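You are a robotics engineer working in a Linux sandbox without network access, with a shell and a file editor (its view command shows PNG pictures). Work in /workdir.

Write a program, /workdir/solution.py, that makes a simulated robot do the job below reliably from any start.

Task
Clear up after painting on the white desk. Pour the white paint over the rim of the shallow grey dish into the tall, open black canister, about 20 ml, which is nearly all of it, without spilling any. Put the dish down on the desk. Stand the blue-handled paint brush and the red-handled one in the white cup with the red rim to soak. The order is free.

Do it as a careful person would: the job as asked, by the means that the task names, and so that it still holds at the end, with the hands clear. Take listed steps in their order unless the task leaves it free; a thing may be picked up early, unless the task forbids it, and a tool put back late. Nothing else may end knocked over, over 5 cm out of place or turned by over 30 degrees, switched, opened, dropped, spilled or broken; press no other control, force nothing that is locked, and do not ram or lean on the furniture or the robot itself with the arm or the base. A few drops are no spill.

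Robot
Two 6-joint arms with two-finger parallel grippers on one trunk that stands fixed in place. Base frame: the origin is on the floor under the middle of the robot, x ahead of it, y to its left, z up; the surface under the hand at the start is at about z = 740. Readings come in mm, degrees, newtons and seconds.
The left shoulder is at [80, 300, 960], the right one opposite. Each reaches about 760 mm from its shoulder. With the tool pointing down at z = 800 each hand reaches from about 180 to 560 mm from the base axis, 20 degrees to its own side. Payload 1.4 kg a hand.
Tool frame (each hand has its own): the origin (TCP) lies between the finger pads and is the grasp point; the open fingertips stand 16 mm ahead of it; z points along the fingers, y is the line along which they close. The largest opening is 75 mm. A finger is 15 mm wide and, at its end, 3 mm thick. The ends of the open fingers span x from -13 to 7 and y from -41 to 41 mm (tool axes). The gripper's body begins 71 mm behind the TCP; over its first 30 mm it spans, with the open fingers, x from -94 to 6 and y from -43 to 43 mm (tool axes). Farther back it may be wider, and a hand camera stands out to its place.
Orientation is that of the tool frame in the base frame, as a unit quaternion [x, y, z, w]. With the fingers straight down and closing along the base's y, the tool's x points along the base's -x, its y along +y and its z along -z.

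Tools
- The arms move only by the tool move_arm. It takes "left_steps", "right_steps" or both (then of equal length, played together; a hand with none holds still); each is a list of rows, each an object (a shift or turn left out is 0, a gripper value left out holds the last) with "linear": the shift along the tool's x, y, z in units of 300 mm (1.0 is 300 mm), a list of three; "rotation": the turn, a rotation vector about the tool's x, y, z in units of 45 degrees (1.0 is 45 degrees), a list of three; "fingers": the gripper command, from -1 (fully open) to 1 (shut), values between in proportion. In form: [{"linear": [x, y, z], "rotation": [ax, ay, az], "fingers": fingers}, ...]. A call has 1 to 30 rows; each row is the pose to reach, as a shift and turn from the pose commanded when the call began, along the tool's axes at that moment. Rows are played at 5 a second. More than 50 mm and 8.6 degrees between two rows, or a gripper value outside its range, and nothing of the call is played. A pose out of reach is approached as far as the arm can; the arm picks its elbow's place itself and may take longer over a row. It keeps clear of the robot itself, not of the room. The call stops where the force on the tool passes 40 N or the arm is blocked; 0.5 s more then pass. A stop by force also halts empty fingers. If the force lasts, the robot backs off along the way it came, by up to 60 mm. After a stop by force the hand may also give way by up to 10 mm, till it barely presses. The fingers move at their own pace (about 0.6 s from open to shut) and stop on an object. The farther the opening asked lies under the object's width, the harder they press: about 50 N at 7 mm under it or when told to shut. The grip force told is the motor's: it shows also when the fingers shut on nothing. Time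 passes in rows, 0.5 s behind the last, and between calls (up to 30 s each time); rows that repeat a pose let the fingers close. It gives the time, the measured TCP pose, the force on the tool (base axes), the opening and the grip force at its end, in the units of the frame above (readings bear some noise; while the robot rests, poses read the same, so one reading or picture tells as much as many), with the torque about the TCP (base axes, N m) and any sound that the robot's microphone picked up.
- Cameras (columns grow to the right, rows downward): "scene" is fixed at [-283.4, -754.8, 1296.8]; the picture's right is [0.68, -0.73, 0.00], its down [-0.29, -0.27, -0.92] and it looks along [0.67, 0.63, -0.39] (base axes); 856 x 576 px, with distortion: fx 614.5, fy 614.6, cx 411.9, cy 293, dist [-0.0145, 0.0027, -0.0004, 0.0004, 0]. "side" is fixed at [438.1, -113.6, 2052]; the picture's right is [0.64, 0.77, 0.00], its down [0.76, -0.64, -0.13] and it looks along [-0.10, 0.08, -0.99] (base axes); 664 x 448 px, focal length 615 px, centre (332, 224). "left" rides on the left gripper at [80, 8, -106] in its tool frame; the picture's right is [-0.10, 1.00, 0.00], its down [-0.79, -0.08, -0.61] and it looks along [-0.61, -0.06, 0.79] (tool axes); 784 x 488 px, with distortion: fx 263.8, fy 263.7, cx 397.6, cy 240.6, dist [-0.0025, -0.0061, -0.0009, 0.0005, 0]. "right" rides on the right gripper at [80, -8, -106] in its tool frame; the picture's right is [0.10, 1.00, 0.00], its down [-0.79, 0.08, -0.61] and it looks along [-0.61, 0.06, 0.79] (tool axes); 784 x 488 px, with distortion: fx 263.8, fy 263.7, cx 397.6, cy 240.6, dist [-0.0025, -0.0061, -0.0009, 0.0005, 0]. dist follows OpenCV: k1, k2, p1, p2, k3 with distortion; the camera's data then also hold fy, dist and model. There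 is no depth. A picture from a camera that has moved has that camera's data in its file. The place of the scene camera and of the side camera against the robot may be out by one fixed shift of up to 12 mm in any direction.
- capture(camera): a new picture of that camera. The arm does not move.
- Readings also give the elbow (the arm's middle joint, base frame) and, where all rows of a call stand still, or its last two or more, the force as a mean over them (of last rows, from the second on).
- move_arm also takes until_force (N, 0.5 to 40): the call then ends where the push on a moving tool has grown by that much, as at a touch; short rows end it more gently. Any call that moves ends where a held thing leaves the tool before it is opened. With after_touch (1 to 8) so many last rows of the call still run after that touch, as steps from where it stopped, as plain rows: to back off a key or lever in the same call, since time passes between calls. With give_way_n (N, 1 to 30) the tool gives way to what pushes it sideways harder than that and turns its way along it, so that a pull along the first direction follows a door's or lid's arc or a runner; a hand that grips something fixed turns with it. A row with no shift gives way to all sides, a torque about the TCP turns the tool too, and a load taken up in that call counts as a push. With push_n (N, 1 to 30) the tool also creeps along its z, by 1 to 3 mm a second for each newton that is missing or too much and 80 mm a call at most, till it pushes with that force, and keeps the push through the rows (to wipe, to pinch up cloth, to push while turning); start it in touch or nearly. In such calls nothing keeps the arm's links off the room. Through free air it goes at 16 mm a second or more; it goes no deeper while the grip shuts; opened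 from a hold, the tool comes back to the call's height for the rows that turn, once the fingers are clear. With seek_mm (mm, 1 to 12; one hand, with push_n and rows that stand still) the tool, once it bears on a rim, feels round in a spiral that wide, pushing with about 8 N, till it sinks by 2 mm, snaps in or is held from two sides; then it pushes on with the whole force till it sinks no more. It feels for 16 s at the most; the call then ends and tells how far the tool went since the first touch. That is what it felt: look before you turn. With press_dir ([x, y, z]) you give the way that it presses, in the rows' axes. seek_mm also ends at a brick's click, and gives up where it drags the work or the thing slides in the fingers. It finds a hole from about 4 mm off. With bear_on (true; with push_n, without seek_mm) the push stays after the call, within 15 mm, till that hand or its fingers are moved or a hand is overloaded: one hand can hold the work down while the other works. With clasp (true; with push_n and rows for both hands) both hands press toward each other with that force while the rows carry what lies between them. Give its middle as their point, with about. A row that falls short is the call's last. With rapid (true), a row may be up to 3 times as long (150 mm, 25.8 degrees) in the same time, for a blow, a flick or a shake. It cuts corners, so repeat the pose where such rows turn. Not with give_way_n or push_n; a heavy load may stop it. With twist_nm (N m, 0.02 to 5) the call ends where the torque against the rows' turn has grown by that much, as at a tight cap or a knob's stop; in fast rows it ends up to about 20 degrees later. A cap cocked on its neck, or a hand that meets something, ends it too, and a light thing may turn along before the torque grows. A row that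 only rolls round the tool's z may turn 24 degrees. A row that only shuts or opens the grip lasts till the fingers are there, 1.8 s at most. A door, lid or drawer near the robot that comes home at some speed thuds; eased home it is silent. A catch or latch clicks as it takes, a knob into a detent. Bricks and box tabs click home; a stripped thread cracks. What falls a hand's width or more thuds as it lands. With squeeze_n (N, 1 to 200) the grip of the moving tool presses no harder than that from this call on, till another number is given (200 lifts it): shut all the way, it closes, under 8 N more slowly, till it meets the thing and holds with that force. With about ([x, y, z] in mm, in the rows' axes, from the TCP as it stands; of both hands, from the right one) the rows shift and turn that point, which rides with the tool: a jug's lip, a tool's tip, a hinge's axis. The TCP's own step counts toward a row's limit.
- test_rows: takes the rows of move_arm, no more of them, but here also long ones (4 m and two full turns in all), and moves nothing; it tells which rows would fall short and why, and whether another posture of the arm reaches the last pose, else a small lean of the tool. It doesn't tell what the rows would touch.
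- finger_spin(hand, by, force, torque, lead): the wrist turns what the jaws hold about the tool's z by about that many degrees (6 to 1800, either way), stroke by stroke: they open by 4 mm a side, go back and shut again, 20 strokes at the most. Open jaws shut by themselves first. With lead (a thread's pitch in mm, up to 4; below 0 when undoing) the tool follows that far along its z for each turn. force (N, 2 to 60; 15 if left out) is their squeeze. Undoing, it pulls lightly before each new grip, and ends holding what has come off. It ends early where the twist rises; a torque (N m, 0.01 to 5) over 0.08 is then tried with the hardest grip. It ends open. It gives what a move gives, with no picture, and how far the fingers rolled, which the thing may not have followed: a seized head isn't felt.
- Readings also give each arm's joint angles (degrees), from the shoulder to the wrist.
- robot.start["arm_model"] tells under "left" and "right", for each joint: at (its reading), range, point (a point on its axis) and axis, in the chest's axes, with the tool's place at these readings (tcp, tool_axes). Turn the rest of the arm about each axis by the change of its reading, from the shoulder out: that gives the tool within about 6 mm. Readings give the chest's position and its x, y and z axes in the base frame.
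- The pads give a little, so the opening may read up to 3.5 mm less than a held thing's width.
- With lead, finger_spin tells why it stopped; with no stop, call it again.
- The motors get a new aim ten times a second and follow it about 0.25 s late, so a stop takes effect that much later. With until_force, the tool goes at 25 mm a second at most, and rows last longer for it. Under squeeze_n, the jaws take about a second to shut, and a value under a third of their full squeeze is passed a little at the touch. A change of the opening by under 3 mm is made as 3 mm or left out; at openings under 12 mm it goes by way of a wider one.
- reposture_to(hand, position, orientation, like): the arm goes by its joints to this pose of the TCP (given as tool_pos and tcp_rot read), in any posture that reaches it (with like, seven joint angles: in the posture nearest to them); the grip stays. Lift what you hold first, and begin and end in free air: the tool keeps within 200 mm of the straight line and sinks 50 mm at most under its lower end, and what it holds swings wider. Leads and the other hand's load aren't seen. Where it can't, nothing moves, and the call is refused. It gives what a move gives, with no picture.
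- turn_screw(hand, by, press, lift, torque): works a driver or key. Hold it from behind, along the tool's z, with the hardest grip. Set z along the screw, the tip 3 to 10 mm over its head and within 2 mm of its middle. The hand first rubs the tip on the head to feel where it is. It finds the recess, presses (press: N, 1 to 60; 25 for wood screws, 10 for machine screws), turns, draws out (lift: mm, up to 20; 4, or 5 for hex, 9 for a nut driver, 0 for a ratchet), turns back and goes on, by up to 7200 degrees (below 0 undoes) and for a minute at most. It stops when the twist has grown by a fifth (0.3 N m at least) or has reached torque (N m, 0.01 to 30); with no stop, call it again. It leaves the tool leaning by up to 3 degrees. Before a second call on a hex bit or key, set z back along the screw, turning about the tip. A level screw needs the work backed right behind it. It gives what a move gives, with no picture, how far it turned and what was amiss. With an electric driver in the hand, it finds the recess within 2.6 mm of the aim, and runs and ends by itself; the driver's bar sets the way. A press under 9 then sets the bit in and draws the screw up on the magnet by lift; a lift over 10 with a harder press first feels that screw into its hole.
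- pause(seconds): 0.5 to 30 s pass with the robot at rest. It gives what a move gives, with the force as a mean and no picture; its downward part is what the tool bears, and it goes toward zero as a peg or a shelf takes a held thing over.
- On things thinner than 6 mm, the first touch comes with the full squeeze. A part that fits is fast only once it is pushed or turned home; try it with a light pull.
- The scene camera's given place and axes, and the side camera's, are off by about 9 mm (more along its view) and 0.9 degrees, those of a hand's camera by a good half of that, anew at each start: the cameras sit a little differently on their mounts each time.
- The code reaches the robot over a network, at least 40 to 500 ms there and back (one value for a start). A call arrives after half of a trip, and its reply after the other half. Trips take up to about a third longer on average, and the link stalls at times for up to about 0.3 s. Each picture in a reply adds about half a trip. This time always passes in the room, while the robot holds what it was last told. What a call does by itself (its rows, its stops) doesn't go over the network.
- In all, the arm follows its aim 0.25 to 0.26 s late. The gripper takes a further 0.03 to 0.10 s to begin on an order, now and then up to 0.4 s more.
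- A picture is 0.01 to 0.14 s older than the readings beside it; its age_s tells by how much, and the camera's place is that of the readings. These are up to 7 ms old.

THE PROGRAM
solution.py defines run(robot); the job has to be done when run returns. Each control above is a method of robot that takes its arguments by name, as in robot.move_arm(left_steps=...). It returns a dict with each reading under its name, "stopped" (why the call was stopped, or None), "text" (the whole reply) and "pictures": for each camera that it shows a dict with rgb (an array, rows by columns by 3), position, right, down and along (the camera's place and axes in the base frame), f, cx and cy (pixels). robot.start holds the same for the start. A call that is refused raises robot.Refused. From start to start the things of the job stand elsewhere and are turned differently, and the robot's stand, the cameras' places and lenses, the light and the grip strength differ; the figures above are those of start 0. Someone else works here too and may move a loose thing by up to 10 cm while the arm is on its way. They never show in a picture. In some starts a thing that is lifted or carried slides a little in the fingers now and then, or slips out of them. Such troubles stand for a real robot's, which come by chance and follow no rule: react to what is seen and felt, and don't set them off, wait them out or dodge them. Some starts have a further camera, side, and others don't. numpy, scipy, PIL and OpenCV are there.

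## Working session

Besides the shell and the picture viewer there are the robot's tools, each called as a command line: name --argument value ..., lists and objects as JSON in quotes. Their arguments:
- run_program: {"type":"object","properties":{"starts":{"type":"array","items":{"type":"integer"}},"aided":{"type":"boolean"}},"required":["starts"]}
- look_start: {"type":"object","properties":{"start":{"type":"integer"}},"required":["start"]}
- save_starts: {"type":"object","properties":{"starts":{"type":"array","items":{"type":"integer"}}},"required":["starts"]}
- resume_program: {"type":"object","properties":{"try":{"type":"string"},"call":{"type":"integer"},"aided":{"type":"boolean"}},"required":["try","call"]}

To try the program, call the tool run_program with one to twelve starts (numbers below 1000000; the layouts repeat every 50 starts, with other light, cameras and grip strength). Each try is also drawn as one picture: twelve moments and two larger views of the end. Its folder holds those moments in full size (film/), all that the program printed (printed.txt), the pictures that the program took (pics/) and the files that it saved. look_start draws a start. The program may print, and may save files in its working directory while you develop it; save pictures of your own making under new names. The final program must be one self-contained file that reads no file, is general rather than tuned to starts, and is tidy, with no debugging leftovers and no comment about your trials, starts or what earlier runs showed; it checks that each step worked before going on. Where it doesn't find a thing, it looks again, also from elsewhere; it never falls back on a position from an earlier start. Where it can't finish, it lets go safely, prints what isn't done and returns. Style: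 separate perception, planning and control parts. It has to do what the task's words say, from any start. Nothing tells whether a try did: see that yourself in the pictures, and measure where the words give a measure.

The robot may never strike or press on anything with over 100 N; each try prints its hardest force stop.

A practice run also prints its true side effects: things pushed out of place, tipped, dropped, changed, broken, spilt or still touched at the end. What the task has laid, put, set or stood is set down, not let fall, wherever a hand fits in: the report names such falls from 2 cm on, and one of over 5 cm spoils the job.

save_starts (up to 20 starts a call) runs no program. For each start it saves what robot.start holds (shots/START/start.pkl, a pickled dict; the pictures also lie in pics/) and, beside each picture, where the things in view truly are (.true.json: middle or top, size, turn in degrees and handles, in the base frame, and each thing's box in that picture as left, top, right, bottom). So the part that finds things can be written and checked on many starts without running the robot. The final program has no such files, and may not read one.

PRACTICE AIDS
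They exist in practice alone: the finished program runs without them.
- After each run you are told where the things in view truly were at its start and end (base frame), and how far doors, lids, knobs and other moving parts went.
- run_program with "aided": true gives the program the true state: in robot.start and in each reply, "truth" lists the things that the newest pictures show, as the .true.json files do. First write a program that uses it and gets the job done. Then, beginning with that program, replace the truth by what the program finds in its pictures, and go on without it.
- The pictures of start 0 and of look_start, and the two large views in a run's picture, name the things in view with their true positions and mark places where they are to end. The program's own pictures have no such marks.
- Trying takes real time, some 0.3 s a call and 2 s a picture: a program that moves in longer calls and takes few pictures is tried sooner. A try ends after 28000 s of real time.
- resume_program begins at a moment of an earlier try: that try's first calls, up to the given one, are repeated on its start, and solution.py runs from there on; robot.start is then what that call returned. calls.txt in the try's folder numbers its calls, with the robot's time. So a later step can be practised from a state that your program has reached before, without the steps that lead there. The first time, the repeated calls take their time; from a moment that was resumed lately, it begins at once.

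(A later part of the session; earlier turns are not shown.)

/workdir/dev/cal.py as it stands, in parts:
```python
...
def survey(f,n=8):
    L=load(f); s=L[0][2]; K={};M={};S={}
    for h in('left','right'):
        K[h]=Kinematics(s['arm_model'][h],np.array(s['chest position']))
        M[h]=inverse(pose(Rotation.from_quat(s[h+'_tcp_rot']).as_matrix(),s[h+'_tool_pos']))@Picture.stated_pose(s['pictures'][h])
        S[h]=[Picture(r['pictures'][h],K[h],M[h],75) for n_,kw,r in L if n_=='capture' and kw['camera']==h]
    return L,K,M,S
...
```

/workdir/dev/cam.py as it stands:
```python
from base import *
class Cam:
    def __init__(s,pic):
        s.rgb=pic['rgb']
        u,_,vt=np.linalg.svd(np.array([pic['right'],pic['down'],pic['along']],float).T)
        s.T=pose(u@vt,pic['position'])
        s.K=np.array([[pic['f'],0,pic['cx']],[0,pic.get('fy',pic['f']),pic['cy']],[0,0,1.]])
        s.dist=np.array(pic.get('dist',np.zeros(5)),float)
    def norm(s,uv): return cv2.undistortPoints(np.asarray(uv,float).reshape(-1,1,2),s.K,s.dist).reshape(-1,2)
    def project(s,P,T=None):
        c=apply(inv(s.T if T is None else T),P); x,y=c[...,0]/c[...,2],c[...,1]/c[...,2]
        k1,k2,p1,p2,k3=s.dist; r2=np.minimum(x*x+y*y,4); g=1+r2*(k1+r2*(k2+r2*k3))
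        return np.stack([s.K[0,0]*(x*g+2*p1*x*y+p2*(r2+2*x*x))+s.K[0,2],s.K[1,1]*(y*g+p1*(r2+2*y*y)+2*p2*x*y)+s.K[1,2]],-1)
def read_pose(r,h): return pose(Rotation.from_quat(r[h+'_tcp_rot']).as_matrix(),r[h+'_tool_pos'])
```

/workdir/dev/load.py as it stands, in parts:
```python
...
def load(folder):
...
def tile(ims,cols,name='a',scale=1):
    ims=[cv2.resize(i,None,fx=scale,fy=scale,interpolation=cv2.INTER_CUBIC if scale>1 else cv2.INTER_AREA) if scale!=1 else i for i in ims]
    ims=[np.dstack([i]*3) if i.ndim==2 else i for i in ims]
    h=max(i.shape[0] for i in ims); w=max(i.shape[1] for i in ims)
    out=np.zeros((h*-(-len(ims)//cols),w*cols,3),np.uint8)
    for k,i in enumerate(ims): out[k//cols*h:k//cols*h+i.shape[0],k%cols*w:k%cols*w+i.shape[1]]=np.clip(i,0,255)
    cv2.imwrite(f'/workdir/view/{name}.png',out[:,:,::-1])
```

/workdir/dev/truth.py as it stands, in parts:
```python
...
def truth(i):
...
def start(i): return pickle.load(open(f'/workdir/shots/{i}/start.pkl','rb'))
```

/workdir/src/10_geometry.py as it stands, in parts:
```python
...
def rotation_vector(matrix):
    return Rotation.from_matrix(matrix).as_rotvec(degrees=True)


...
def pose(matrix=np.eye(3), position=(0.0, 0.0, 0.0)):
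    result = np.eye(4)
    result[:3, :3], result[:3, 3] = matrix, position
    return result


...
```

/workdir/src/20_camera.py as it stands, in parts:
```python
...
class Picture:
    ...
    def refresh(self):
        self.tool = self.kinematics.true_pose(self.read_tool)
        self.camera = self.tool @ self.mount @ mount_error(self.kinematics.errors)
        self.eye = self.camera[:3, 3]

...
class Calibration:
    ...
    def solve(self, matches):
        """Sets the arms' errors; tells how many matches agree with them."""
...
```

```bash
cd /workdir && cat src/20_camera.py dev/cal.py dev/geo.py dev/look.py dev/p3.py dev/rec.py dev/load.py dev/truth.py
```

```text
# ======================================================================================
# Perception: pictures and self-calibration
# ======================================================================================

def mount_error(errors):
    return pose(rotation(errors[6:9]), errors[9:12])


class Picture:
    """A picture of a hand camera. Its poses follow the arm's current calibration."""

    def __init__(self, data, kinematics, mount, opening):
        self.rgb = data["rgb"]
        self.kinematics, self.mount, self.opening = kinematics, mount, opening
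        self.read_tool = self.stated_pose(data) @ inverse(mount)
        self.matrix = np.array([[data["f"], 0, data["cx"]],
                                [0, data.get("fy", data["f"]), data["cy"]], [0, 0, 1.0]])
        self.distortion = np.array(data.get("dist", np.zeros(5)), float)
        self.refresh()

    @staticmethod
    def stated_pose(data):
        axes = np.array([data["right"], data["down"], data["along"]], float).T
        return pose(Rotation.from_matrix(axes).as_matrix(), data["position"])

    def refresh(self):
        self.tool = self.kinematics.true_pose(self.read_tool)
        self.camera = self.tool @ self.mount @ mount_error(self.kinematics.errors)
        self.eye = self.camera[:3, 3]

    def normalised(self, pixels):
        """Rays through pixels in the camera's axes, with z = 1."""
        pixels = np.asarray(pixels, float).reshape(-1, 1, 2)
        flat = cv2.undistortPoints(pixels, self.matrix, self.distortion).reshape(-1, 2)
        return np.column_stack([flat, np.ones(len(flat))])

    def project(self, points):
        """Pixels of base-frame points; those behind or far beside the camera land far outside."""
        local = (np.asarray(points, float) - self.eye) @ self.camera[:3, :3]
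        depth = np.maximum(local[..., 2], 1.0)
        x, y = local[..., 0] / depth, local[..., 1] / depth
        k1, k2, p1, p2, k3 = self.distortion
        r2 = np.minimum(x * x + y * y, 4.0)
        gain = 1 + r2 * (k1 + r2 * (k2 + r2 * k3))
        bent = np.stack([x * gain + 2 * p1 * x * y + p2 * (r2 + 2 * x * x),
                         y * gain + 2 * p2 * x * y + p1 * (r2 + 2 * y * y)], -1)
        pixels = bent * np.diag(self.matrix)[:2] + self.matrix[:2, 2]
        return np.where(((local[..., 2] > 1) & (r2 < 4))[..., None], pixels, -1000.0)


def find_features(picture, hidden):
    grey = cv2.cvtColor(picture.rgb, cv2.COLOR_RGB2GRAY)
    grey = np.clip(grey * (200.0 / np.percentile(grey, 95)), 0, 255).astype(np.uint8)
    detector = cv2.SIFT_create(nfeatures=1500, contrastThreshold=0.02, enable_precise_upscale=True)
    points, descriptors = detector.detectAndCompute(grey, np.uint8(~hidden))
    descriptors = np.sqrt(descriptors / descriptors.sum(1, keepdims=True))
    return picture.normalised([p.pt for p in points]), descriptors


def match_features(features):
    """Rows of (picture, picture, ray, ray) for the features that two pictures share."""
    rows = []
    for i, j in itertools.combinations(range(len(features)), 2):
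        likeness = features[i][1] @ features[j][1].T
        best = likeness.argmax(1)
        gaps = np.maximum(1 + np.partition(-likeness, 1, axis=1)[:, :2], 0)
        sure = (gaps[:, 0] < 0.62 * gaps[:, 1]) & (likeness.argmax(0)[best] == np.arange(len(best)))
        rows.append(np.column_stack([np.tile([i, j], (sure.sum(), 1)),
                                     features[i][0][sure], features[j][0][best[sure]]]))
    return np.concatenate(rows)


class Calibration:
    """Finds both arms' errors from what their survey pictures have in common.

    Matched rays must meet, those that meet near the desk must meet on it, and the fingertips
    must show where the gripper has them.
    """

    SPREAD = np.array([1, 1, 1, 3, 3, 3, 0.4, 0.4, 0.4, 4, 4, 5, 0.3])

    def __init__(self, surveys, fingertips):
        self.surveys, self.fingertips = surveys, fingertips
        self.focal = surveys[0][0].matrix[0, 0]

    def cameras(self, errors):
        return np.concatenate([
            survey[0].kinematics.true_pose(np.array([p.read_tool for p in survey]), own)
            @ survey[0].mount @ mount_error(own) for survey, own in zip(self.surveys, errors)])

    def meet(self, errors, matches):
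        """For each match: the rays' miss (px), where they meet and their height's mm per px."""
        cameras = self.cameras(errors)
        a, b = cameras[matches[:, 0].astype(int)], cameras[matches[:, 1].astype(int)]
        u = unit(np.einsum("nij,nj->ni", a[:, :3, :3], matches[:, 2:5]))
        v = unit(np.einsum("nij,nj->ni", b[:, :3, :3], matches[:, 5:8]))
        baseline = b[:, :3, 3] - a[:, :3, 3]
        along = unit(baseline)
        normal = np.cross(u, v)
        spread = np.hypot(np.linalg.norm(np.cross(along, u), axis=1), np.linalg.norm(np.cross(along, v), axis=1))
        sine2 = np.maximum(dot(normal, normal), 1e-9)
        depth = dot(np.cross(baseline, v), normal) / sine2
        return (self.focal * dot(along, normal) / spread, a[:, :3, 3] + depth[:, None] * u,
                1.4 * np.abs(depth * u[:, 2]) / (self.focal * np.sqrt(sine2)))

    def priors(self, errors):
        parts = [((errors - np.r_[np.zeros(12), 1.0]) / self.SPREAD).ravel()]
        for survey, own, rays in zip(self.surveys, errors, self.fingertips):
            if rays is not None:
                tips = transform(inverse(survey[0].mount @ mount_error(own)), OPEN_FINGERTIPS)
                parts.append(2 * self.focal * (tips[:, :2] / tips[:, 2:] - rays[:, :2]).ravel())
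        return np.concatenate(parts)

    def fit(self, errors, matches, tolerance, on_desk=None):
        def soften(values, scale):
            return np.sign(values) * scale * np.sqrt(np.log1p((values / scale) ** 2))

        def residuals(flat):
            trial = flat.reshape(errors.shape)
            miss, points, slack = self.meet(trial, matches)
            parts = [0.5 * soften(miss, tolerance) / tolerance, self.priors(trial)]
            if on_desk is not None:
                parts.append(0.5 * soften((points[on_desk, 2] - DESK) / slack[on_desk], tolerance) / tolerance)
            return np.concatenate(parts)

        return least_squares(residuals, errors.ravel(), x_scale=np.tile(self.SPREAD, len(errors)),
                             max_nfev=25).x.reshape(errors.shape)

    def solve(self, matches):
        """Sets the arms' errors; tells how many matches agree with them."""
        errors = np.array([survey[0].kinematics.errors for survey in self.surveys])
        for tolerance in (12.0, 4.0, 1.5):
            miss = self.meet(errors, matches)[0]
            errors = self.fit(errors, matches[np.abs(miss) < 5 * tolerance], tolerance)
        for band in (12.0, 4.0):
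            miss, points, slack = self.meet(errors, matches)
            near = np.abs(miss) < 2.5
            on_desk = (np.abs(points[near, 2] - DESK) < band) & (slack[near] < 5)
            errors = self.fit(errors, matches[near], 0.5, on_desk)
        for survey, own in zip(self.surveys, errors):
            survey[0].kinematics.errors = own
            for picture in survey:
                picture.refresh()
        return int((np.abs(self.meet(errors, matches)[0]) < 1).sum())


import sys,time; sys.path.insert(0,'/workdir/dev')
from load import *; source(globals(),'20'); from truth import *
DESK=740.
def survey(f,n=8):
    L=load(f); s=L[0][2]; K={};M={};S={}
    for h in('left','right'):
        K[h]=Kinematics(s['arm_model'][h],np.array(s['chest position']))
        M[h]=inverse(pose(Rotation.from_quat(s[h+'_tcp_rot']).as_matrix(),s[h+'_tool_pos']))@Picture.stated_pose(s['pictures'][h])
        S[h]=[Picture(r['pictures'][h],K[h],M[h],75) for n_,kw,r in L if n_=='capture' and kw['camera']==h]
    return L,K,M,S
if __name__=='__main__':
  masks=[]
  for st in (4,6,14,40,61,72,83,99):
    f=f'/workdir/runs/006_start{st}'
    L,K,M,S=survey(f); t=time.time()
    hid=np.zeros((488,784),np.uint8); cv2.fillPoly(hid,[np.array([(325,185),(160,340),(240,488),(570,488),(630,340),(470,185),(440,320),(350,320)])],1)
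    sv=[S['left'][:8],S['right'][:8]]
    F=[find_features(p,hid>0) for s_ in sv for p in s_]; m=match_features(F); t1=time.time()
    C=Calibration(sv,[None,None]); n=C.solve(m)
    e=np.array([K[h].errors for h in K]); miss,pts,sl=C.meet(e,m); ok=abs(miss)<1
    od=ok&(abs(pts[:,2]-740)<4)&(sl<5)
    print(st,len(m),n,od.sum(),'cross',((m[:,0]<8)&(m[:,1]>=8)&ok).sum(),round(np.median(abs(miss[ok])),2),round(t1-t,1),round(time.time()-t1,1)); print(e.round(1))
    pickle.dump(e,open(f+'/err.pkl','wb'))
    for h in S: masks.append(np.max([cv2.GaussianBlur(p.rgb,(0,0),.7) for p in S[h][:8]],0)[150:400,140:660])
  print(M['left'].round(3),M['right'].round(3))
  tile(masks[:6],3)
from cal import *
tips=[]
def tipfind(S):
    g=np.max([cv2.GaussianBlur(p.rgb.astype(np.float32).mean(2),(0,0),.6) for p in S],0)
    out=[]
    for s in(-1,1):
        u,v=S[0].project(transform(S[0].tool,[7,s*38.5,16])).round().astype(int)
        w=cv2.resize(g[v-35:v+35,u-35:u+35],None,fx=4,fy=4,interpolation=cv2.INTER_LINEAR)
        lo,hi=np.percentile(w,[3,60]); lab,n=ndimage.label(w<(lo+hi)/2); k=np.bincount(lab[-1][lab[-1]>0]).argmax()
        ys,xs=np.nonzero(lab==k); top=ys<ys.min()+8
        out.append([(xs[top].mean()+.5)/4-.5+u-35,(ys.min())/4-.5+v-35])
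    return np.array(out)
for st in (4,6,14,40,61,72,83,99):
    f=f'/workdir/runs/006_start{st}'
    L,K,M,S=survey(f); e=pickle.load(open(f+'/err.pkl','rb'))
    for h,x in zip(K,e):
        K[h].errors=x
        for p in S[h]: p.refresh()
        px=tipfind(S[h][:8]); C=M[h]@mount_error(x); r=S[h][0].normalised(px)@C[:3,:3].T
        P=C[:3,3]+r*((16-C[2,3])/r[:,2])[:,None]; tips.append(P.ravel())
    if st==72:
        ims=[]
        for k,p in enumerate(S['right'][8:]):
            T=S['left'][8+k].tool; im=cv2.resize(p.rgb,None,fx=3,fy=3,interpolation=cv2.INTER_CUBIC)
            im=(255*(im/255.)**.55).astype(np.uint8); w=[75,0,20,20,20][k]
            d=lambda P: tuple(((p.project(transform(T,P))+.5)*3-.5).round().astype(int).tolist())
            sy=-1
            for x in range(-100,101,20):
                for z in range(-200,21,20): cv2.circle(im,d([x,sy*w/2,z]),2,(255,255,0) if x==0 or z==0 else (255,0,0),-1)
            cv2.circle(im,d(M['left'][:3,3]),4,(0,255,0),-1)
            c=d([0,0,-70]); x0=np.clip(c[0]-400,0,2352-800); y0=np.clip(c[1]-380,0,1464-760); ims.append(im[y0:y0+760,x0:x0+800][::-1,::-1])
        tile([ims[i] for i in(1,2,3,4)],2)
tips=np.array(tips); print(tips); print(tips.mean(0),tips.std(0))
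from cal import *
def rect(p,c,half,res,z,hy=None):
    hy=hy or half
    a=np.arange(-half,half,res); b=np.arange(-hy,hy,res)
    P=np.stack(np.broadcast_arrays(c[0]-a[:,None],c[1]-b[None,:],z),-1)
    return cv2.remap(p.rgb,p.project(P).astype(np.float32),None,cv2.INTER_CUBIC)
ims=[]
for st in (4,14,61):
    f=f'/workdir/runs/006_start{st}'
    L,K,M,S=survey(f); e=pickle.load(open(f+'/err.pkl','rb')); T=truth(st%50)
    for h,x in zip(K,e):
        K[h].errors=x
        for p in S[h]: p.refresh()
    for n,z,r in(('mixing dish',757,50),('rinsing cup',825,38),('canister',900,45)):
        c=np.array(T[n][0]['centre'])
        for h,i in ((('left',7),('right',2)) if n!='canister' else (('left',2),)):
            im=rect(S[h][i],c,80,.5,z); im=(im*(230/np.percentile(im,98))).clip(0,255).astype(np.uint8)
            for a in range(0,360,15): cv2.circle(im,(int(160+2*r*np.cos(np.radians(a))),int(160+2*r*np.sin(np.radians(a)))),1,(0,255,0),-1)
            ims.append(im)
tile(ims,5)
ims=[]
for b in T['paint brush']:
    for i in (1,7):
        im=rect(S['right'][i],b['centre'],14,.25,743,100); ims.append(im*(230/np.percentile(im,98)))
tile(ims,2,'b')
SURVEY=[(380,300,1010,0,15,0),(400,170,1010,-20,15,0),(390,50,1000,15,22,0),(470,80,1000,-25,20,25),(470,60,1000,-25,45,0),(400,50,1000,-75,22,0),(450,120,1000,-25,20,-25),(330,100,1000,-30,25,0)]
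def run(robot):
    cmd={h:pose(Rotation.from_quat(robot.start[h+'_tcp_rot']).as_matrix(),robot.start[h+'_tool_pos']) for h in('left','right')}
    def go(h,T,width=None):
        d=inverse(cmd[h])@T; rv=rotation_vector(d[:3,:3])
        n=int(min(29,max(1,np.ceil(1.4*max(np.linalg.norm(d[:3,3])/35,np.linalg.norm(rv)/8)))))
        rows=[]
        for i in list(range(1,n+1))+[n]:
            t=i/n; t=t-0.4*np.sin(2*np.pi*t)/(2*np.pi)
            rows.append({'linear':list(d[:3,3]*t/300),'rotation':list(rv*t/45),**({} if width is None else {'fingers':1-2*width/75})})
        r=robot.move_arm(**{h+'_steps':rows}); cmd[h]=T
        if r['stopped']: print(r['stopped'])
    P=lambda s,x,y,z,yaw,lean,bank: pose(attitude(s*yaw,lean,s*bank),[x,s*y,z])
    for h in cmd: go(h,shifted(cmd[h],[0,0,90]))
    for h,s in(('left',1),('right',-1)):
        for p in SURVEY: go(h,P(s,*p)); robot.capture(camera=h)
        go(h,P(s,*SURVEY[0]))
    if abs(robot.start['pictures']['scene']['position'][0])<1e9 and robot.start['left_tool_pos'][2]<885.25:
        go('right',P(-1,400,90,1010,-85,40,0))
        for p,w in [((420,70,980,0,10,0),75),((420,70,980,0,10,0),0),((420,70,960,-70,10,0),20),((420,70,960,60,10,0),20),((480,90,950,0,80,0),20)]:
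            go('left',P(1,*p),w); robot.capture(camera='right'); robot.capture(camera='left')

import pickle as _pickle
class _Recorder:
    def __init__(self, robot):
        self._r = robot; self.start = robot.start; self.Refused = robot.Refused
        self._f = open('rec.pkl', 'wb'); self._dump('start', {}, robot.start)
    def _dump(self, name, kw, r):
        r = dict(r); r.pop('text', None) if name != 'move_arm' or not r.get('stopped') else None
        if 'pictures' in r:
            r['pictures'] = {k: {**p, 'rgb': cv2.imencode('.png', p['rgb'])[1]} for k, p in r['pictures'].items()}
        _pickle.dump((name, kw, r), self._f); self._f.flush()
    def __getattr__(self, name):
        def call(**kw):
            r = getattr(self._r, name)(**kw); self._dump(name, kw, r); return r
        return call
_run = run
def run(robot):
    _run(_Recorder(robot))
import pickle, cv2, glob, numpy as np
np.set_printoptions(suppress=True,linewidth=170,precision=1)
def load(folder):
    out=[]
    with open(folder+'/rec.pkl','rb') as f:
        while True:
            try: n,kw,r=pickle.load(f)
            except EOFError: break
            for p in r.get('pictures',{}).values(): p['rgb']=cv2.imdecode(p['rgb'],cv2.IMREAD_UNCHANGED)
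            out.append((n,kw,r))
    return out
def source(g,upto='99'):
    for f in sorted(glob.glob('/workdir/src/*.py')):
        if f.split('/')[-1][:2]<=upto: exec(compile(open(f).read(),f,'exec'),g)
def tile(ims,cols,name='a',scale=1):
    ims=[cv2.resize(i,None,fx=scale,fy=scale,interpolation=cv2.INTER_CUBIC if scale>1 else cv2.INTER_AREA) if scale!=1 else i for i in ims]
    ims=[np.dstack([i]*3) if i.ndim==2 else i for i in ims]
    h=max(i.shape[0] for i in ims); w=max(i.shape[1] for i in ims)
    out=np.zeros((h*-(-len(ims)//cols),w*cols,3),np.uint8)
    for k,i in enumerate(ims): out[k//cols*h:k//cols*h+i.shape[0],k%cols*w:k%cols*w+i.shape[1]]=np.clip(i,0,255)
    cv2.imwrite(f'/workdir/view/{name}.png',out[:,:,::-1])
import json, os, pickle
def truth(i):
    T={}
    for c in ['scene','side','left','right']:
        f=f'/workdir/shots/{i}/pics/000_{c}.true.json'
        if not os.path.exists(f): continue
        for t in json.load(open(f))['things']:
            T[(t['name'],tuple(t.get('centre',t.get('top'))))]=t
    out={}
    for (n,c),t in T.items(): out.setdefault(n,[]).append(t)
    return out
def start(i): return pickle.load(open(f'/workdir/shots/{i}/start.pkl','rb'))
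```

```bash
cd /workdir && cat dev/errfit.py dev/ba.py dev/probe_arm.py; ls runs runs/005_start1 runs/006_start4; python3 - <<'E'
import pickle,numpy as np
np.set_printoptions(suppress=True,linewidth=170,precision=1)
for st in (4,6,14,40,61,72,83,99):
    print(st); print(pickle.load(open(f'/workdir/runs/006_start{st}/err.pkl','rb')))
E
```

```text
import sys,pickle; sys.path.insert(0,'/workdir/dev')
from cam import *; from truth import *
np.set_printoptions(suppress=True,linewidth=170,precision=2)
for st in (1,2,3,4):
    f=f'runs/005_start{st}'
    d=pickle.load(open(f+'/data.pkl','rb')); Ts,P,n=pickle.load(open(f+'/ba.pkl','rb')); s=start(st)
    K={h:Kinematics(s['arm_model'][h],np.array(s['chest position'])) for h in('left','right')}
    recs=[]
    for r,T,k in zip(d,Ts,n):
        h=r['hand']; tool=read_pose(r,h); q,_,pts=K[h].solve(tool[None]); q=q[0]; pts=pts[0]
        S,E,Kn,W=pts; com=apply(tool,[-44,0,-110])
        ax=[];M=np.eye(4)
        for p,a,dq in zip(K[h].point,K[h].axis,q-K[h].at):
            ax.append((apply(M,p),M[:3,:3]@a)); R=turn(a,dq); M=M@pose(R,p-R@p)
        masses=[(1,(S+E)/2,1.0),(2,(E+Kn)/2,1.0),(3,(Kn+W)/2,.5),(5,com,1.0)]
        tq=np.array([sum(m*np.cross(c-ax[j][0],[0,0,-9.81e-3])@ax[j][1] for (l,c,m) in masses if l>=j) for j in range(6)])
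        recs.append((h,q,inv(tool)@Cam(r['pic']).T,T,k,tq))
    for mode in ('off','off+sag'):
        def res(x,detail=False):
            G=pose(Rotation.from_rotvec(np.radians(x[:3])).as_matrix(),x[3:6]); out=[]
            for h,q,mount,T,k,tq in recs:
                y=x[7:25] if h=='left' else x[25:43]
                dq=y[:6]+(y[12:]*tq if mode!='off' else 0)
                C=K[h].forward(q+dq)@mount@pose(Rotation.from_rotvec(np.radians(y[6:9])).as_matrix(),y[9:12])
                c0=np.array([500,0,900]); A=T.copy(); A[:3,3]=(A[:3,3]-c0)*(1+x[6]/100); A=G@A; A[:3,3]+=c0
                E=inv(C)@A; out.append(np.r_[E[:3,3],rotvec(E[:3,:3])*5]*(min(1,k/100) if not detail else k>50))
            if detail: return np.array(out)
            pr=np.tile([3]*6+[.5]*3+[4]*3+[.5]*6,2)
            return np.r_[np.ravel(out),x[7:]/pr*.7]
        x=least_squares(res,np.zeros(43),loss='soft_l1').x
        r=res(x,True); print(st,mode,'rms',np.sqrt((r**2).mean(0))/[1,1,1,5,5,5],'gauge',x[:7])
        for y in (x[7:25],x[25:]): print('    dq',y[:6],'mount',y[6:12],'sag',y[12:])
import sys,pickle; sys.path.insert(0,'/workdir/dev')
from cam import *; from truth import *
import scipy.sparse as sp, scipy.sparse.linalg as spl
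np.set_printoptions(suppress=True,linewidth=170,precision=1)
def run(folder):
    d=pickle.load(open(folder+'/data.pkl','rb'))
    cams=[Cam(r['pic']) for r in d]
    sift=cv2.SIFT_create(nfeatures=3000,contrastThreshold=0.012,enable_precise_upscale=True)
    F=[]
    for c,r in zip(cams,d):
        g=cv2.cvtColor(c.rgb,cv2.COLOR_RGB2GRAY); m=np.full(g.shape,255,np.uint8)
        w=r[r['hand']+'_width']
        poly=[(397,190),(300,300),(215,370),(215,488),(580,488),(580,350),(490,300)] if w<5 else [(320,170),(160,340),(240,488),(570,488),(630,340),(470,170)]
        cv2.fillPoly(m,[np.array(poly)],0)
        k,de=sift.detectAndCompute(g,m); de=np.sqrt(de/de.sum(1,keepdims=True))
        F.append((c.norm([p.pt for p in k]),de))
    par={}
    def fnd(a):
        while par.setdefault(a,a)!=a: a=par[a]
        return a
    for i in range(len(d)):
        for j in range(i):
            S=F[i][1]@F[j][1].T; b=S.argmax(1); s=-np.partition(-S,1,axis=1)[:,:2]
            ok=(np.sqrt(np.maximum(2-2*s[:,0],0))<0.8*np.sqrt(2-2*s[:,1]))&(S.argmax(0)[b]==np.arange(len(b)))
            a=np.flatnonzero(ok); b=b[ok]
            if len(a)<25: continue
            E,m=cv2.findEssentialMat(F[i][0][a],F[j][0][b],np.eye(3),cv2.RANSAC,0.999,1/264)
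            m=m.ravel()>0
            if m.sum()<20: continue
            for x,y in zip(a[m],b[m]): par[fnd((i,x))]=fnd((j,y))
    tr={}
    for k in list(par): tr.setdefault(fnd(k),[]).append(k)
    tr=[t for t in tr.values() if len(t)>=3 and len({i for i,_ in t})==len(t)]
    Ts=[c.T.copy() for c in cams]
    def tri(t):
        A=np.zeros((3,3)); b=np.zeros(3)
        for i,x in t:
            v=unit(Ts[i][:3,:3]@np.r_[F[i][0][x],1]); M=np.eye(3)-np.outer(v,v); A+=M; b+=M@Ts[i][:3,3]
        return np.linalg.solve(A+1e-9*np.eye(3),b),np.linalg.eigvalsh(A)[0]
    for rnd,(gate,sc) in enumerate([(60,10),(15,3),(4,1),(2,.5)]):
        P=[];obs=[]
        for t in tr:
            p,e=tri(t)
            if e<0.02: continue
            o=[]
            for i,x in t:
                c=apply(inv(Ts[i]),p)
                if c[2]>60 and np.linalg.norm(c[:2]/c[2]-F[i][0][x])*264<gate: o.append((i,len(P),*F[i][0][x]))
            if len(o)>=3: obs+=o; P.append(p)
        P=np.array(P); obs=np.array(obs); ci=obs[:,0].astype(int); pi=obs[:,1].astype(int); n=len(Ts)
        for it in range(12):
            A=np.array(Ts); R=A[ci,:3,:3]; v=P[pi]-A[ci,:3,3]; c=np.einsum('nji,nj->ni',R,v)
            r=(c[:,:2]/c[:,2:]-obs[:,2:])*264; w=1/np.sqrt(1+(r**2).sum(1)/sc**2)
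            Jc=np.zeros((len(c),2,3)); Jc[:,0,0]=Jc[:,1,1]=1; Jc[:,:,2]=-c[:,:2]/c[:,2:]; Jc*=(264*w/c[:,2])[:,None,None]
            Jp=np.einsum('nab,ncb->nac',Jc,R); Jr=np.cross(Jp,v[:,None,:])
            vals=np.concatenate([Jr,-Jp,Jp],2); cols=np.concatenate([ci[:,None]*6+np.arange(6),6*n+pi[:,None]*3+np.arange(3)],1)
            J=sp.csr_matrix((vals.ravel(),(np.repeat(np.arange(2*len(c)),9),np.repeat(cols,2,0).ravel())),shape=(2*len(c),6*n+3*len(P)))
            pw=np.r_[np.tile([10,10,10,.02,.02,.02],n),np.zeros(3*len(P))]
            pr=np.r_[np.concatenate([np.r_[np.radians(rotvec(T[:3,:3]@k.T[:3,:3].T)),T[:3,3]-k.T[:3,3]] for T,k in zip(Ts,cams)]),np.zeros(3*len(P))]
            H=J.T@J+sp.diags(pw**2+1e-5); dx=-spl.spsolve(H.tocsc(),J.T@(r*w[:,None]).ravel()+pw**2*pr)
            for i in range(n): Ts[i]=pose(Rotation.from_rotvec(dx[6*i:6*i+3]).as_matrix()@Ts[i][:3,:3],Ts[i][:3,3]+dx[6*i+3:6*i+6])
            P=P+dx[6*n:].reshape(-1,3)
    print(folder,len(P),np.median(np.linalg.norm(r,axis=1)),np.bincount(ci,minlength=n))
    pickle.dump((Ts,P,np.bincount(ci,minlength=n)),open(folder+'/ba.pkl','wb'))
for f in sys.argv[1:]: run(f)
import pickle
def read_pose(r,h): return pose(Rotation.from_quat(r[h+'_tcp_rot']).as_matrix(),r[h+'_tool_pos'])
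class Arm:
    def __init__(s,robot,h):
        s.robot=robot; s.h=h; s.r=robot.start
        s.k=Kinematics(robot.start['arm_model'][h],np.array(robot.start['chest position']))
        s.cmd=read_pose(s.r,h); s.log=[]
    @property
    def T(s): return read_pose(s.r,s.h)
    def go(s,T,mm=30,deg=6,width=None,smooth=True,**kw):
        d=inv(s.cmd)@T; rv=rotvec(d[:3,:3])
        n=int(min(30,max(1,np.ceil(1.4*max(np.linalg.norm(d[:3,3])/mm,np.linalg.norm(rv)/deg)))))
        rows=[]
        for i in range(1,n+1):
            t=i/n; t=t-0.4*np.sin(2*np.pi*t)/(2*np.pi) if smooth else t
            row={'linear':list(d[:3,3]*t/300),'rotation':list(rv*t/45)}
            if width is not None: row['fingers']=1-2*width/75
            rows.append(row)
        s.r=s.robot.move_arm(**{s.h+'_steps':rows},**kw); s.cmd=T
        if s.r['stopped']: print('stopped',s.r['stopped']); s.cmd=s.T
        e=s.T[:3,3]-T[:3,3]
        print(s.h,n,'err',e.round(1),rotvec(s.T[:3,:3]@T[:3,:3].T).round(1),s.r[s.h+'_force'],s.r[s.h+'_width'],s.r[s.h+'_finger_force'])
    def snap(s,*more):
        c=s.robot.capture(camera=s.h)
        rec={k:v for k,v in s.r.items() if k not in('pictures',)}; rec['truth']=c.get('truth')
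        rec['pic']=c['pictures'][s.h]; rec['hand']=s.h
        for m in more: rec[m]=s.robot.capture(camera=m)['pictures'][m]
        s.log.append(rec); return rec
def find(truth,n): return [np.array(t['centre']) for t in truth if t['name']==n]
runs:
004_start0
005_start1
005_start2
005_start3
005_start4
006_start14
006_start4
006_start40
006_start6
006_start61
006_start72
006_start83
006_start99

runs/005_start1:
ba.pkl
calls.txt
data.pkl
film
film.png
pics
printed.txt
solution.py

runs/006_start4:
calls.txt
err.pkl
film
film.png
pics
printed.txt
rec.pkl
solution.py
4
[[ 1.2  0.9 -0.2  5.1 -0.8  4.8  0.2  0.4  0.4  1.1  1.7 -4.   0.7]
 [ 0.1  1.3 -1.6  4.5  2.1 -0.7  0.6  0.3  0.3 -1.1  1.5  0.9  0.8]]
6
[[-0.   1.1 -1.7  1.2 -0.5 -3.6  0.4  0.1  0.  -1.1  2.5  6.9  0.7]
 [ 0.1  0.9 -1.8  1.3 -0.4  2.1  0.2 -0.  -0.   0.6  5.9 -6.6  0.8]]
14
[[-0.9  0.7 -1.1 -0.6  0.7 -1.6  0.2  0.2  0.1 -0.3 -0.9 -1.4  0.6]
 [-0.9  1.1 -1.4  1.7  0.4  1.4  0.1  0.   0.2 -5.5 -0.4 -0.9  0.9]]
40
[[-0.6  1.  -2.3 -0.4 -1.9 -2.1  0.6 -0.  -0.1  0.8  0.9 -3.3  0.7]
 [-1.1  0.7 -1.6  2.5 -0.9  4.5 -0.2  0.1  0.1  2.1  1.3 -3.9  0.8]]
61
[[-0.6  0.2 -0.8  1.8  0.  -2.   0.  -0.  -0.2  2.8 -1.1 -7.6  0.5]
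 [-0.7  0.2 -0.7  3.3  0.4 -3.7 -0.2 -0.   0.1 -7.1  1.   3.5  0.6]]
72
[[ 0.9  0.5 -1.1  1.4 -0.3 -0.6  0.3  0.   0.1 -4.4  2.1 -5.2  0.6]
 [ 1.2  0.5 -1.1 -0.6 -0.7 -2.2 -0.1 -0.  -0.1 -0.8  6.5  1.5  0.6]]
83
[[  1.    0.8  -1.1   1.    0.   -3.1  -0.1  -0.2  -0.1  -3.3   5.1   9.6   0.5]
 [  0.6   0.6  -1.9  -0.5   0.5  -1.2  -0.1   0.3   0.1   3.7  -0.2 -15.1   0.8]]
99
[[ 1.5  0.7 -0.9  2.2  0.4  1.9 -0.3 -0.1  0.1 -4.8  2.9  0.4  0.4]
 [ 1.7  0.3 -1.3 -1.8  0.4 -1.4  0.2 -0.4 -0.3 -2.4  8.8 -5.2  0.6]]
```

```bash
cd /workdir/dev && cat > t1.py <<'E'
from cal import *
for st in (4,14,61,83):
    f=f'/workdir/runs/006_start{st}'
    L,K,M,S=survey(f); e=pickle.load(open(f+'/err.pkl','rb'))
    for h,x in zip(K,e):
        K[h].errors=x
        for p in S[h]: p.refresh()
        d=np.array([p.tool[:3,3]-p.read_tool[:3,3] for p in S[h][:8]])
        print(st,h,d.mean(0),d.std(0), 'rot',np.array([rotation_vector(p.read_tool[:3,:3].T@p.tool[:3,:3]) for p in S[h][:8]]).mean(0))
E
python3 t1.py; python3 geo.py | tail -20; python3 -c "
from truth import *
import pprint
s=start(4); pprint.pprint(s['arm_model']['left'],width=160); pprint.pprint(truth(4),width=200)"
```

```text
4 left [-14.4  17.4 -11.5] [3.4 4.4 4.4] rot [0.2 5.9 3.8]
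4 right [-15.   -0.6  -8.1] [0.7 3.3 4. ] rot [-1.7  4.7 -0.8]
14 left [ 2.3 -7.5 -1.7] [1.8 1.4 1. ] rot [-0.2 -0.4 -0.8]
14 right [-1.  -4.7 -5.9] [1.  1.1 2.2] rot [0.  2.1 2.1]
61 left [-7.1 -2.3 -1.3] [0.8 1.4 1.4] rot [ 0.1  1.5 -1.4]
61 right [ -7.9 -11.1  -3.1] [2.2 2.5 2.4] rot [-0.   3.1 -3.1]
83 left [ 1.6  4.9 -3.3] [1.4 1.1 1.4] rot [-0.5  1.1 -4. ]
83 right [4.  7.2 1. ] [1.8 1.5 1.2] rot [-0.7 -0.7 -1.7]
[[  7.6 -41.3  16.    7.6  38.6  16. ]
 [  3.  -41.   16.    3.2  40.3  16. ]
 [  2.  -39.7  16.    1.6  44.1  16. ]
 [  2.2 -41.   16.    1.5  41.3  16. ]
 [  2.6 -40.   16.    2.5  43.1  16. ]
 [  2.5 -40.5  16.    3.1  41.3  16. ]
 [  1.  -41.7  16.    1.   41.5  16. ]
 [  3.3 -43.1  16.    3.4  38.7  16. ]
 [  2.6 -40.7  16.    2.4  42.3  16. ]
 [  4.7 -40.3  16.    5.   40.9  16. ]
 [  3.1 -42.   16.    2.8  41.1  16. ]
 [  1.7 -41.8  16.    1.9  41.4  16. ]
 [  2.2 -40.3  16.    2.   43.1  16. ]
 [  1.9 -40.4  16.    1.5  41.6  16. ]
 [  3.5 -40.1  16.    3.5  43.1  16. ]
 [  3.7 -40.9  16.    3.6  41.3  16. ]]
[  3.  -40.9  16.    2.9  41.5  16. ] [1.5 0.8 0.  1.6 1.4 0. ]
{'at': [0.5, 26.3, 0.0, 93.12, 59.98, 90.48, -0.24],
 'axis': [[0.0, 0.0, -1.0], [0.0088, 1.0, 0.0], [0.0, 0.0, 0.0], [0.0088, 1.0, 0.0], [0.0088, 1.0, 0.0], [0.9999, -0.0088, 0.0104], [-0.0104, -0.0084, 0.9999]],
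 'point': [[60.0, 300.0, -40.9],
           [80.0, 299.8, 0.0],
           [80.0, 299.8, 0.0],
           [197.0, 298.8, 236.7],
           [439.8, 296.6, 168.6],
           [480.1, 296.3, 95.0],
           [441.0, 296.9, 59.3]],
 'range': [[-148.0, 173.0], [-88.0, 118.0], [0.0, 0.0], [2.0, 175.0], [-88.0, 88.0], [2.0, 178.0], [-118.0, 118.0]],
 'slides': [False, False, False, False, False, False, False],
 'tcp': [398.4, 298.6, -72.2],
 'tool_axes': [[-0.9999, 0.0129, -0.0103], [0.0128, 0.9999, 0.0085], [0.0104, 0.0084, -0.9999]]}
{'bag clip': [{'box': [254, 240, 278, 269], 'centre': [537.0, -440.0, 749.0], 'foot_top_z': [740.0, 758.0], 'name': 'bag clip', 'size': [65.0, 18.0, 18.0], 'tilt': 0, 'yaw': 165.0}],
 'bag clip jaw': [{'axis': [0.0, 0.0, -1.0],
                   'box': [246, 234, 260, 275],
                   'centre': [535.0, -452.0, 749.0],
                   'moves': 'turns',
                   'name': 'bag clip jaw',
                   'now': -0.0,
                   'pivot': [535.0, -444.0, 749.0],
                   'shut_open': [0.0, 32.0]}],
 'canister': [{'box': [665, 271, 826, 439], 'centre': [566.0, 136.0, 820.0], 'foot_top_z': [740.0, 900.0], 'name': 'canister', 'size': [90.0, 90.0, 160.0], 'tilt': 0, 'yaw': 11.0}],
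 'canister lid': [{'box': [798, 167, 826, 228], 'centre': [380.0, 220.0, 751.0], 'foot_top_z': [740.0, 762.0], 'name': 'canister lid', 'size': [100.0, 100.0, 22.0], 'tilt': 0, 'yaw': -180.0}],
 'glue bottle': [{'box': [437, 288, 469, 398], 'centre': [606.0, -200.0, 826.0], 'foot_top_z': [740.0, 912.0], 'name': 'glue bottle', 'size': [80.0, 42.0, 172.0], 'tilt': 0, 'yaw': -162.0}],
 'glue cap': [{'box': [498, 496, 508, 506], 'centre': [606.0, -200.0, 928.0], 'foot_top_z': [913.0, 944.0], 'name': 'glue cap', 'size': [16.0, 16.0, 32.0], 'tilt': 0, 'yaw': -162.0}],
 'mixing dish': [{'box': [635, 99, 762, 207], 'centre': [373.0, -11.0, 748.0], 'foot_top_z': [740.0, 757.0], 'name': 'mixing dish', 'size': [100.0, 98.0, 17.0], 'tilt': 0, 'yaw': 152.0}],
 'paint brush': [{'box': [332, 149, 518, 168], 'centre': [401.0, -269.0, 743.0], 'foot_top_z': [737.0, 750.0], 'name': 'paint brush', 'size': [7.0, 8.0, 178.0], 'tilt': 89, 'yaw': 180.0},
                 {'box': [329, 223, 467, 234], 'centre': [481.0, -289.0, 743.0], 'foot_top_z': [737.0, 750.0], 'name': 'paint brush', 'size': [7.0, 8.0, 178.0], 'tilt': 89, 'yaw': -180.0}],
 'paper note': [{'box': [314, 276, 351, 329],
                 'centre': [614.0, -387.0, 741.0],
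                 'corners': [[571.0, -433.0, 740.0], [670.0, -415.0, 740.0], [657.0, -342.0, 740.0], [558.0, -359.0, 740.0]],
                 'lies_open': 1.0,
                 'name': 'paper note',
                 'own_corners': [[657.0, -342.0, 740.0], [558.0, -359.0, 740.0], [571.0, -433.0, 740.0], [670.0, -415.0, 740.0]],
                 'top_z': 741.0}],
 'paper sheet': [{'centre': [404.0, 411.0, 862.0],
                  'corners': [[477.0, 245.0, 851.0], [586.0, 424.0, 862.0], [332.0, 577.0, 861.0], [223.0, 397.0, 860.0]],
                  'lies_open': 1.0,
                  'name': 'paper sheet',
                  'own_corners': [[586.0, 424.0, 862.0], [332.0, 577.0, 861.0], [223.0, 397.0, 860.0], [477.0, 245.0, 851.0]],
                  'top_z': 863.0}],
 'rinsing cup': [{'box': [574, 241, 697, 339], 'centre': [511.0, -29.0, 783.0], 'foot_top_z': [740.0, 825.0], 'name': 'rinsing cup', 'size': [76.0, 74.0, 85.0], 'tilt': 0, 'yaw': -42.0}],
 'shoe box': [{'box': [765, 259, 826, 360], 'centre': [454.0, 424.0, 799.0], 'foot_top_z': [740.0, 859.0], 'name': 'shoe box', 'size': [352.0, 205.0, 119.0], 'tilt': 0, 'yaw': 180.0}],
 'shoe box lid': [{'axis': [1.0, 0.0, 0.0],
                   'centre': [454.0, 424.0, 861.0],
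                   'handles': [[454.0, 527.0, 862.0]],
                   'moves': 'turns',
                   'name': 'shoe box lid',
                   'now': -0.0,
                   'pivot': [454.0, 322.0, 862.0],
                   'shut_open': [0.0, 125.0]}],
 'soda bottle': [{'box': [-28, 191, 176, 404], 'centre': [495.0, -565.0, 852.0], 'foot_top_z': [740.0, 964.0], 'name': 'soda bottle', 'size': [71.0, 71.0, 224.0], 'tilt': 0, 'yaw': -165.0}],
 'white hobby desk': [{'name': 'white hobby desk', 'size': [280.0, 1100.0], 'top': [460.0, -50.0, 740.0], 'yaw': -180.0}]}
```

```bash
cd /workdir/dev && cat > t1.py <<'E'
from cal import *
np.set_printoptions(precision=2)
for st in (4,14):
    f=f'/workdir/runs/006_start{st}'
    L,K,M,S=survey(f)
    for h in K:
        D=[]
        for n,kw,r in L:
            if n=='move_arm' and h+'_steps' in kw:
                T=pose(Rotation.from_quat(r[h+'_tcp_rot']).as_matrix(),r[h+'_tool_pos'])
                q=K[h].solve(T)[0]; j=np.array(r[h+'_joint angles'])[[0,1,3,4,5,6]]
                D.append(q*[-1,1,1,1,1,1]-j*[1,1,1,1,-1,1])
        print(st,h,np.mean(D,0),np.std(D,0),K[h].links,K[h].wrist_in_tool)
    print(M['left'][:3],M['right'][:3])
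E
python3 t1.py; cd ..; python3 dev/errfit.py
```

```text
4 left [  0.01   0.02 -13.8   13.81  92.69  -5.6 ] [ 0.03  0.04  0.09  0.09 27.82 40.83] [264.04 252.18  74.01] [ -43.97   -0.03 -166.35]
4 right [-43.3    0.01 -13.8   13.81  89.96  -0.  ] [31.74  0.03  0.05  0.06  0.04  0.06] [263.95 252.26  74.04] [ -43.97   -0.02 -166.29]
[[  -0.1    -0.79   -0.61   79.93]
 [   1.     -0.08   -0.06    7.18]
 [   0.     -0.61    0.79 -106.25]] [[   0.1    -0.79   -0.61   78.73]
 [   1.      0.08    0.06   -8.08]
 [   0.     -0.61    0.79 -106.57]]
14 left [ -0.    -0.   -13.72  13.73  92.22  -5.43] [ 0.02  0.04  0.07  0.07 27.78 40.87] [263.99 252.28  74.04] [ -44.04    0.02 -166.31]
14 right [-43.21  -0.02 -13.63  13.68  90.01  -0.01] [31.57  0.07  0.11  0.09  0.04  0.04] [263.99 252.27  74.  ] [ -44.04   -0.02 -166.29]
[[  -0.1    -0.79   -0.61   79.19]
 [   1.     -0.07   -0.06    8.4 ]
 [   0.     -0.61    0.79 -106.46]] [[   0.1    -0.79   -0.61   79.95]
 [   0.99    0.08    0.06   -7.5 ]
 [  -0.     -0.61    0.79 -106.32]]
1 off rms [0.63 0.51 0.51 0.14 0.12 0.1 ] gauge [ 1.27  0.43  0.16  1.28  4.67 -1.14  0.09]
    dq [ 0.21  0.83  0.1  -1.15  1.58  2.17] mount [  0.5    0.51   0.13   3.53   9.9  -10.13] sag [-0. -0.  0. -0. -0.  0.]
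    dq [-0.34  1.21 -0.04 -0.75 -1.19  2.25] mount [-0.03 -0.17  0.07 -3.48  1.69 -2.1 ] sag [0. 0. 0. 0. 0. 0.]
1 off+sag rms [0.6  0.42 0.46 0.06 0.11 0.08] gauge [ 1.3   0.44  0.18  0.72  4.95 -1.3   0.  ]
    dq [ 0.23  0.26 -0.57 -1.13  1.58  2.18] mount [ 0.49  0.54  0.14  3.41  9.24 -9.42] sag [-0.    0.06  0.12  0.35  0.39  0.  ]
    dq [-0.29  0.59 -0.52 -0.8  -1.23  2.28] mount [-0.07 -0.2   0.05 -3.41  1.08 -1.31] sag [0.   0.05 0.09 0.36 0.36 0.  ]
2 off rms [0.71 0.49 0.43 0.09 0.1  0.11] gauge [-1.46  1.73  1.02 -5.22 -4.22 -2.6  -0.7 ]
    dq [-0.06  0.65  0.22  0.3  -1.43  2.35] mount [ 0.37  0.18  0.06  0.14  4.66 -3.17] sag [-0.  0.  0. -0.  0. -0.]
    dq [-0.17  0.73  0.06  1.58  1.2  -0.64] mount [ 0.18 -0.01 -0.06  0.24  4.63  3.35] sag [0. 0. 0. 0. 0. 0.]
2 off+sag rms [0.68 0.43 0.32 0.06 0.09 0.09] gauge [-1.47  1.73  1.02 -5.97 -4.36 -1.73 -0.82]
    dq [-0.01  0.14 -0.77  0.5  -1.46  2.4 ] mount [ 0.34  0.2   0.08  0.04  4.28 -2.4 ] sag [-0.    0.04  0.16  0.22  0.6   0.  ]
    dq [-0.12  0.17 -0.59  1.7   1.19 -0.61] mount [ 0.16 -0.04 -0.07  0.24  4.28  3.96] sag [-0.    0.05  0.1   0.4   0.31  0.  ]
3 off rms [0.79 0.5  0.28 0.07 0.11 0.08] gauge [ 0.64 -2.31  2.27 12.26  9.44  0.46  0.98]
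    dq [-0.12  0.53  0.46 -2.32  1.76  0.85] mount [-0.3   0.05 -0.03  0.68 -1.17 -8.06] sag [-0.  0. -0.  0. -0.  0.]
    dq [ 0.55  0.72 -0.16 -3.21 -0.48 -3.02] mount [-0.24 -0.23 -0.23 -0.56 -1.07 -5.13] sag [0. 0. 0. 0. 0. 0.]
3 off+sag rms [0.78 0.43 0.24 0.04 0.11 0.07] gauge [ 0.66 -2.29  2.28 12.34  9.6   0.49  0.97]
    dq [-0.13  0.34 -0.77 -2.2   1.71  0.85] mount [-0.3   0.09 -0.    0.7  -1.5  -7.53] sag [-0.    0.02  0.2   0.17  0.16  0.  ]
    dq [ 0.56  0.44 -1.21 -3.09 -0.52 -3.02] mount [-0.26 -0.25 -0.25 -0.61 -1.38 -4.54] sag [0.   0.03 0.16 0.14 0.39 0.  ]
4 off rms [0.62 0.44 0.54 0.14 0.16 0.09] gauge [  1.58   5.39  -0.61  -9.14  11.08 -27.69   5.06]
    dq [-1.35  0.62  0.81  5.26 -0.88 -4.64] mount [ 0.53  0.44  0.39  1.37  3.1  -0.51] sag [ 0. -0. -0.  0.  0. -0.]
    dq [ 0.24  1.24 -0.03  3.76 -2.07 -0.89] mount [ 0.63  0.37  0.3  -1.24 -0.13  3.43] sag [0. 0. 0. 0. 0. 0.]
4 off+sag rms [0.6  0.34 0.37 0.09 0.12 0.08] gauge [  1.56   5.44  -0.62  -9.82  10.86 -26.58   4.93]
    dq [-1.3  -0.32 -2.39  5.76 -0.96 -4.61] mount [0.43 0.53 0.44 1.4  2.57 0.74] sag [ 0.    0.11  0.52  0.16  0.92 -0.  ]
    dq [ 0.26  0.8  -1.94  4.14 -2.13 -0.85] mount [ 0.57  0.3   0.25 -1.25 -0.51  4.36] sag [-0.    0.05  0.29  0.3   0.66 -0.  ]
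```

```bash
cd /workdir/dev && cat > t1.py <<'E'
from cal import *
L,K,M,S=survey('/workdir/runs/006_start83')
tile([p.rgb[::-1,::-1] for p in (S['left'][0],S['left'][2],S['left'][4],S['left'][7],S['right'][1],S['right'][5])],2)
E
python3 t1.py
```

```text
(no output)
```

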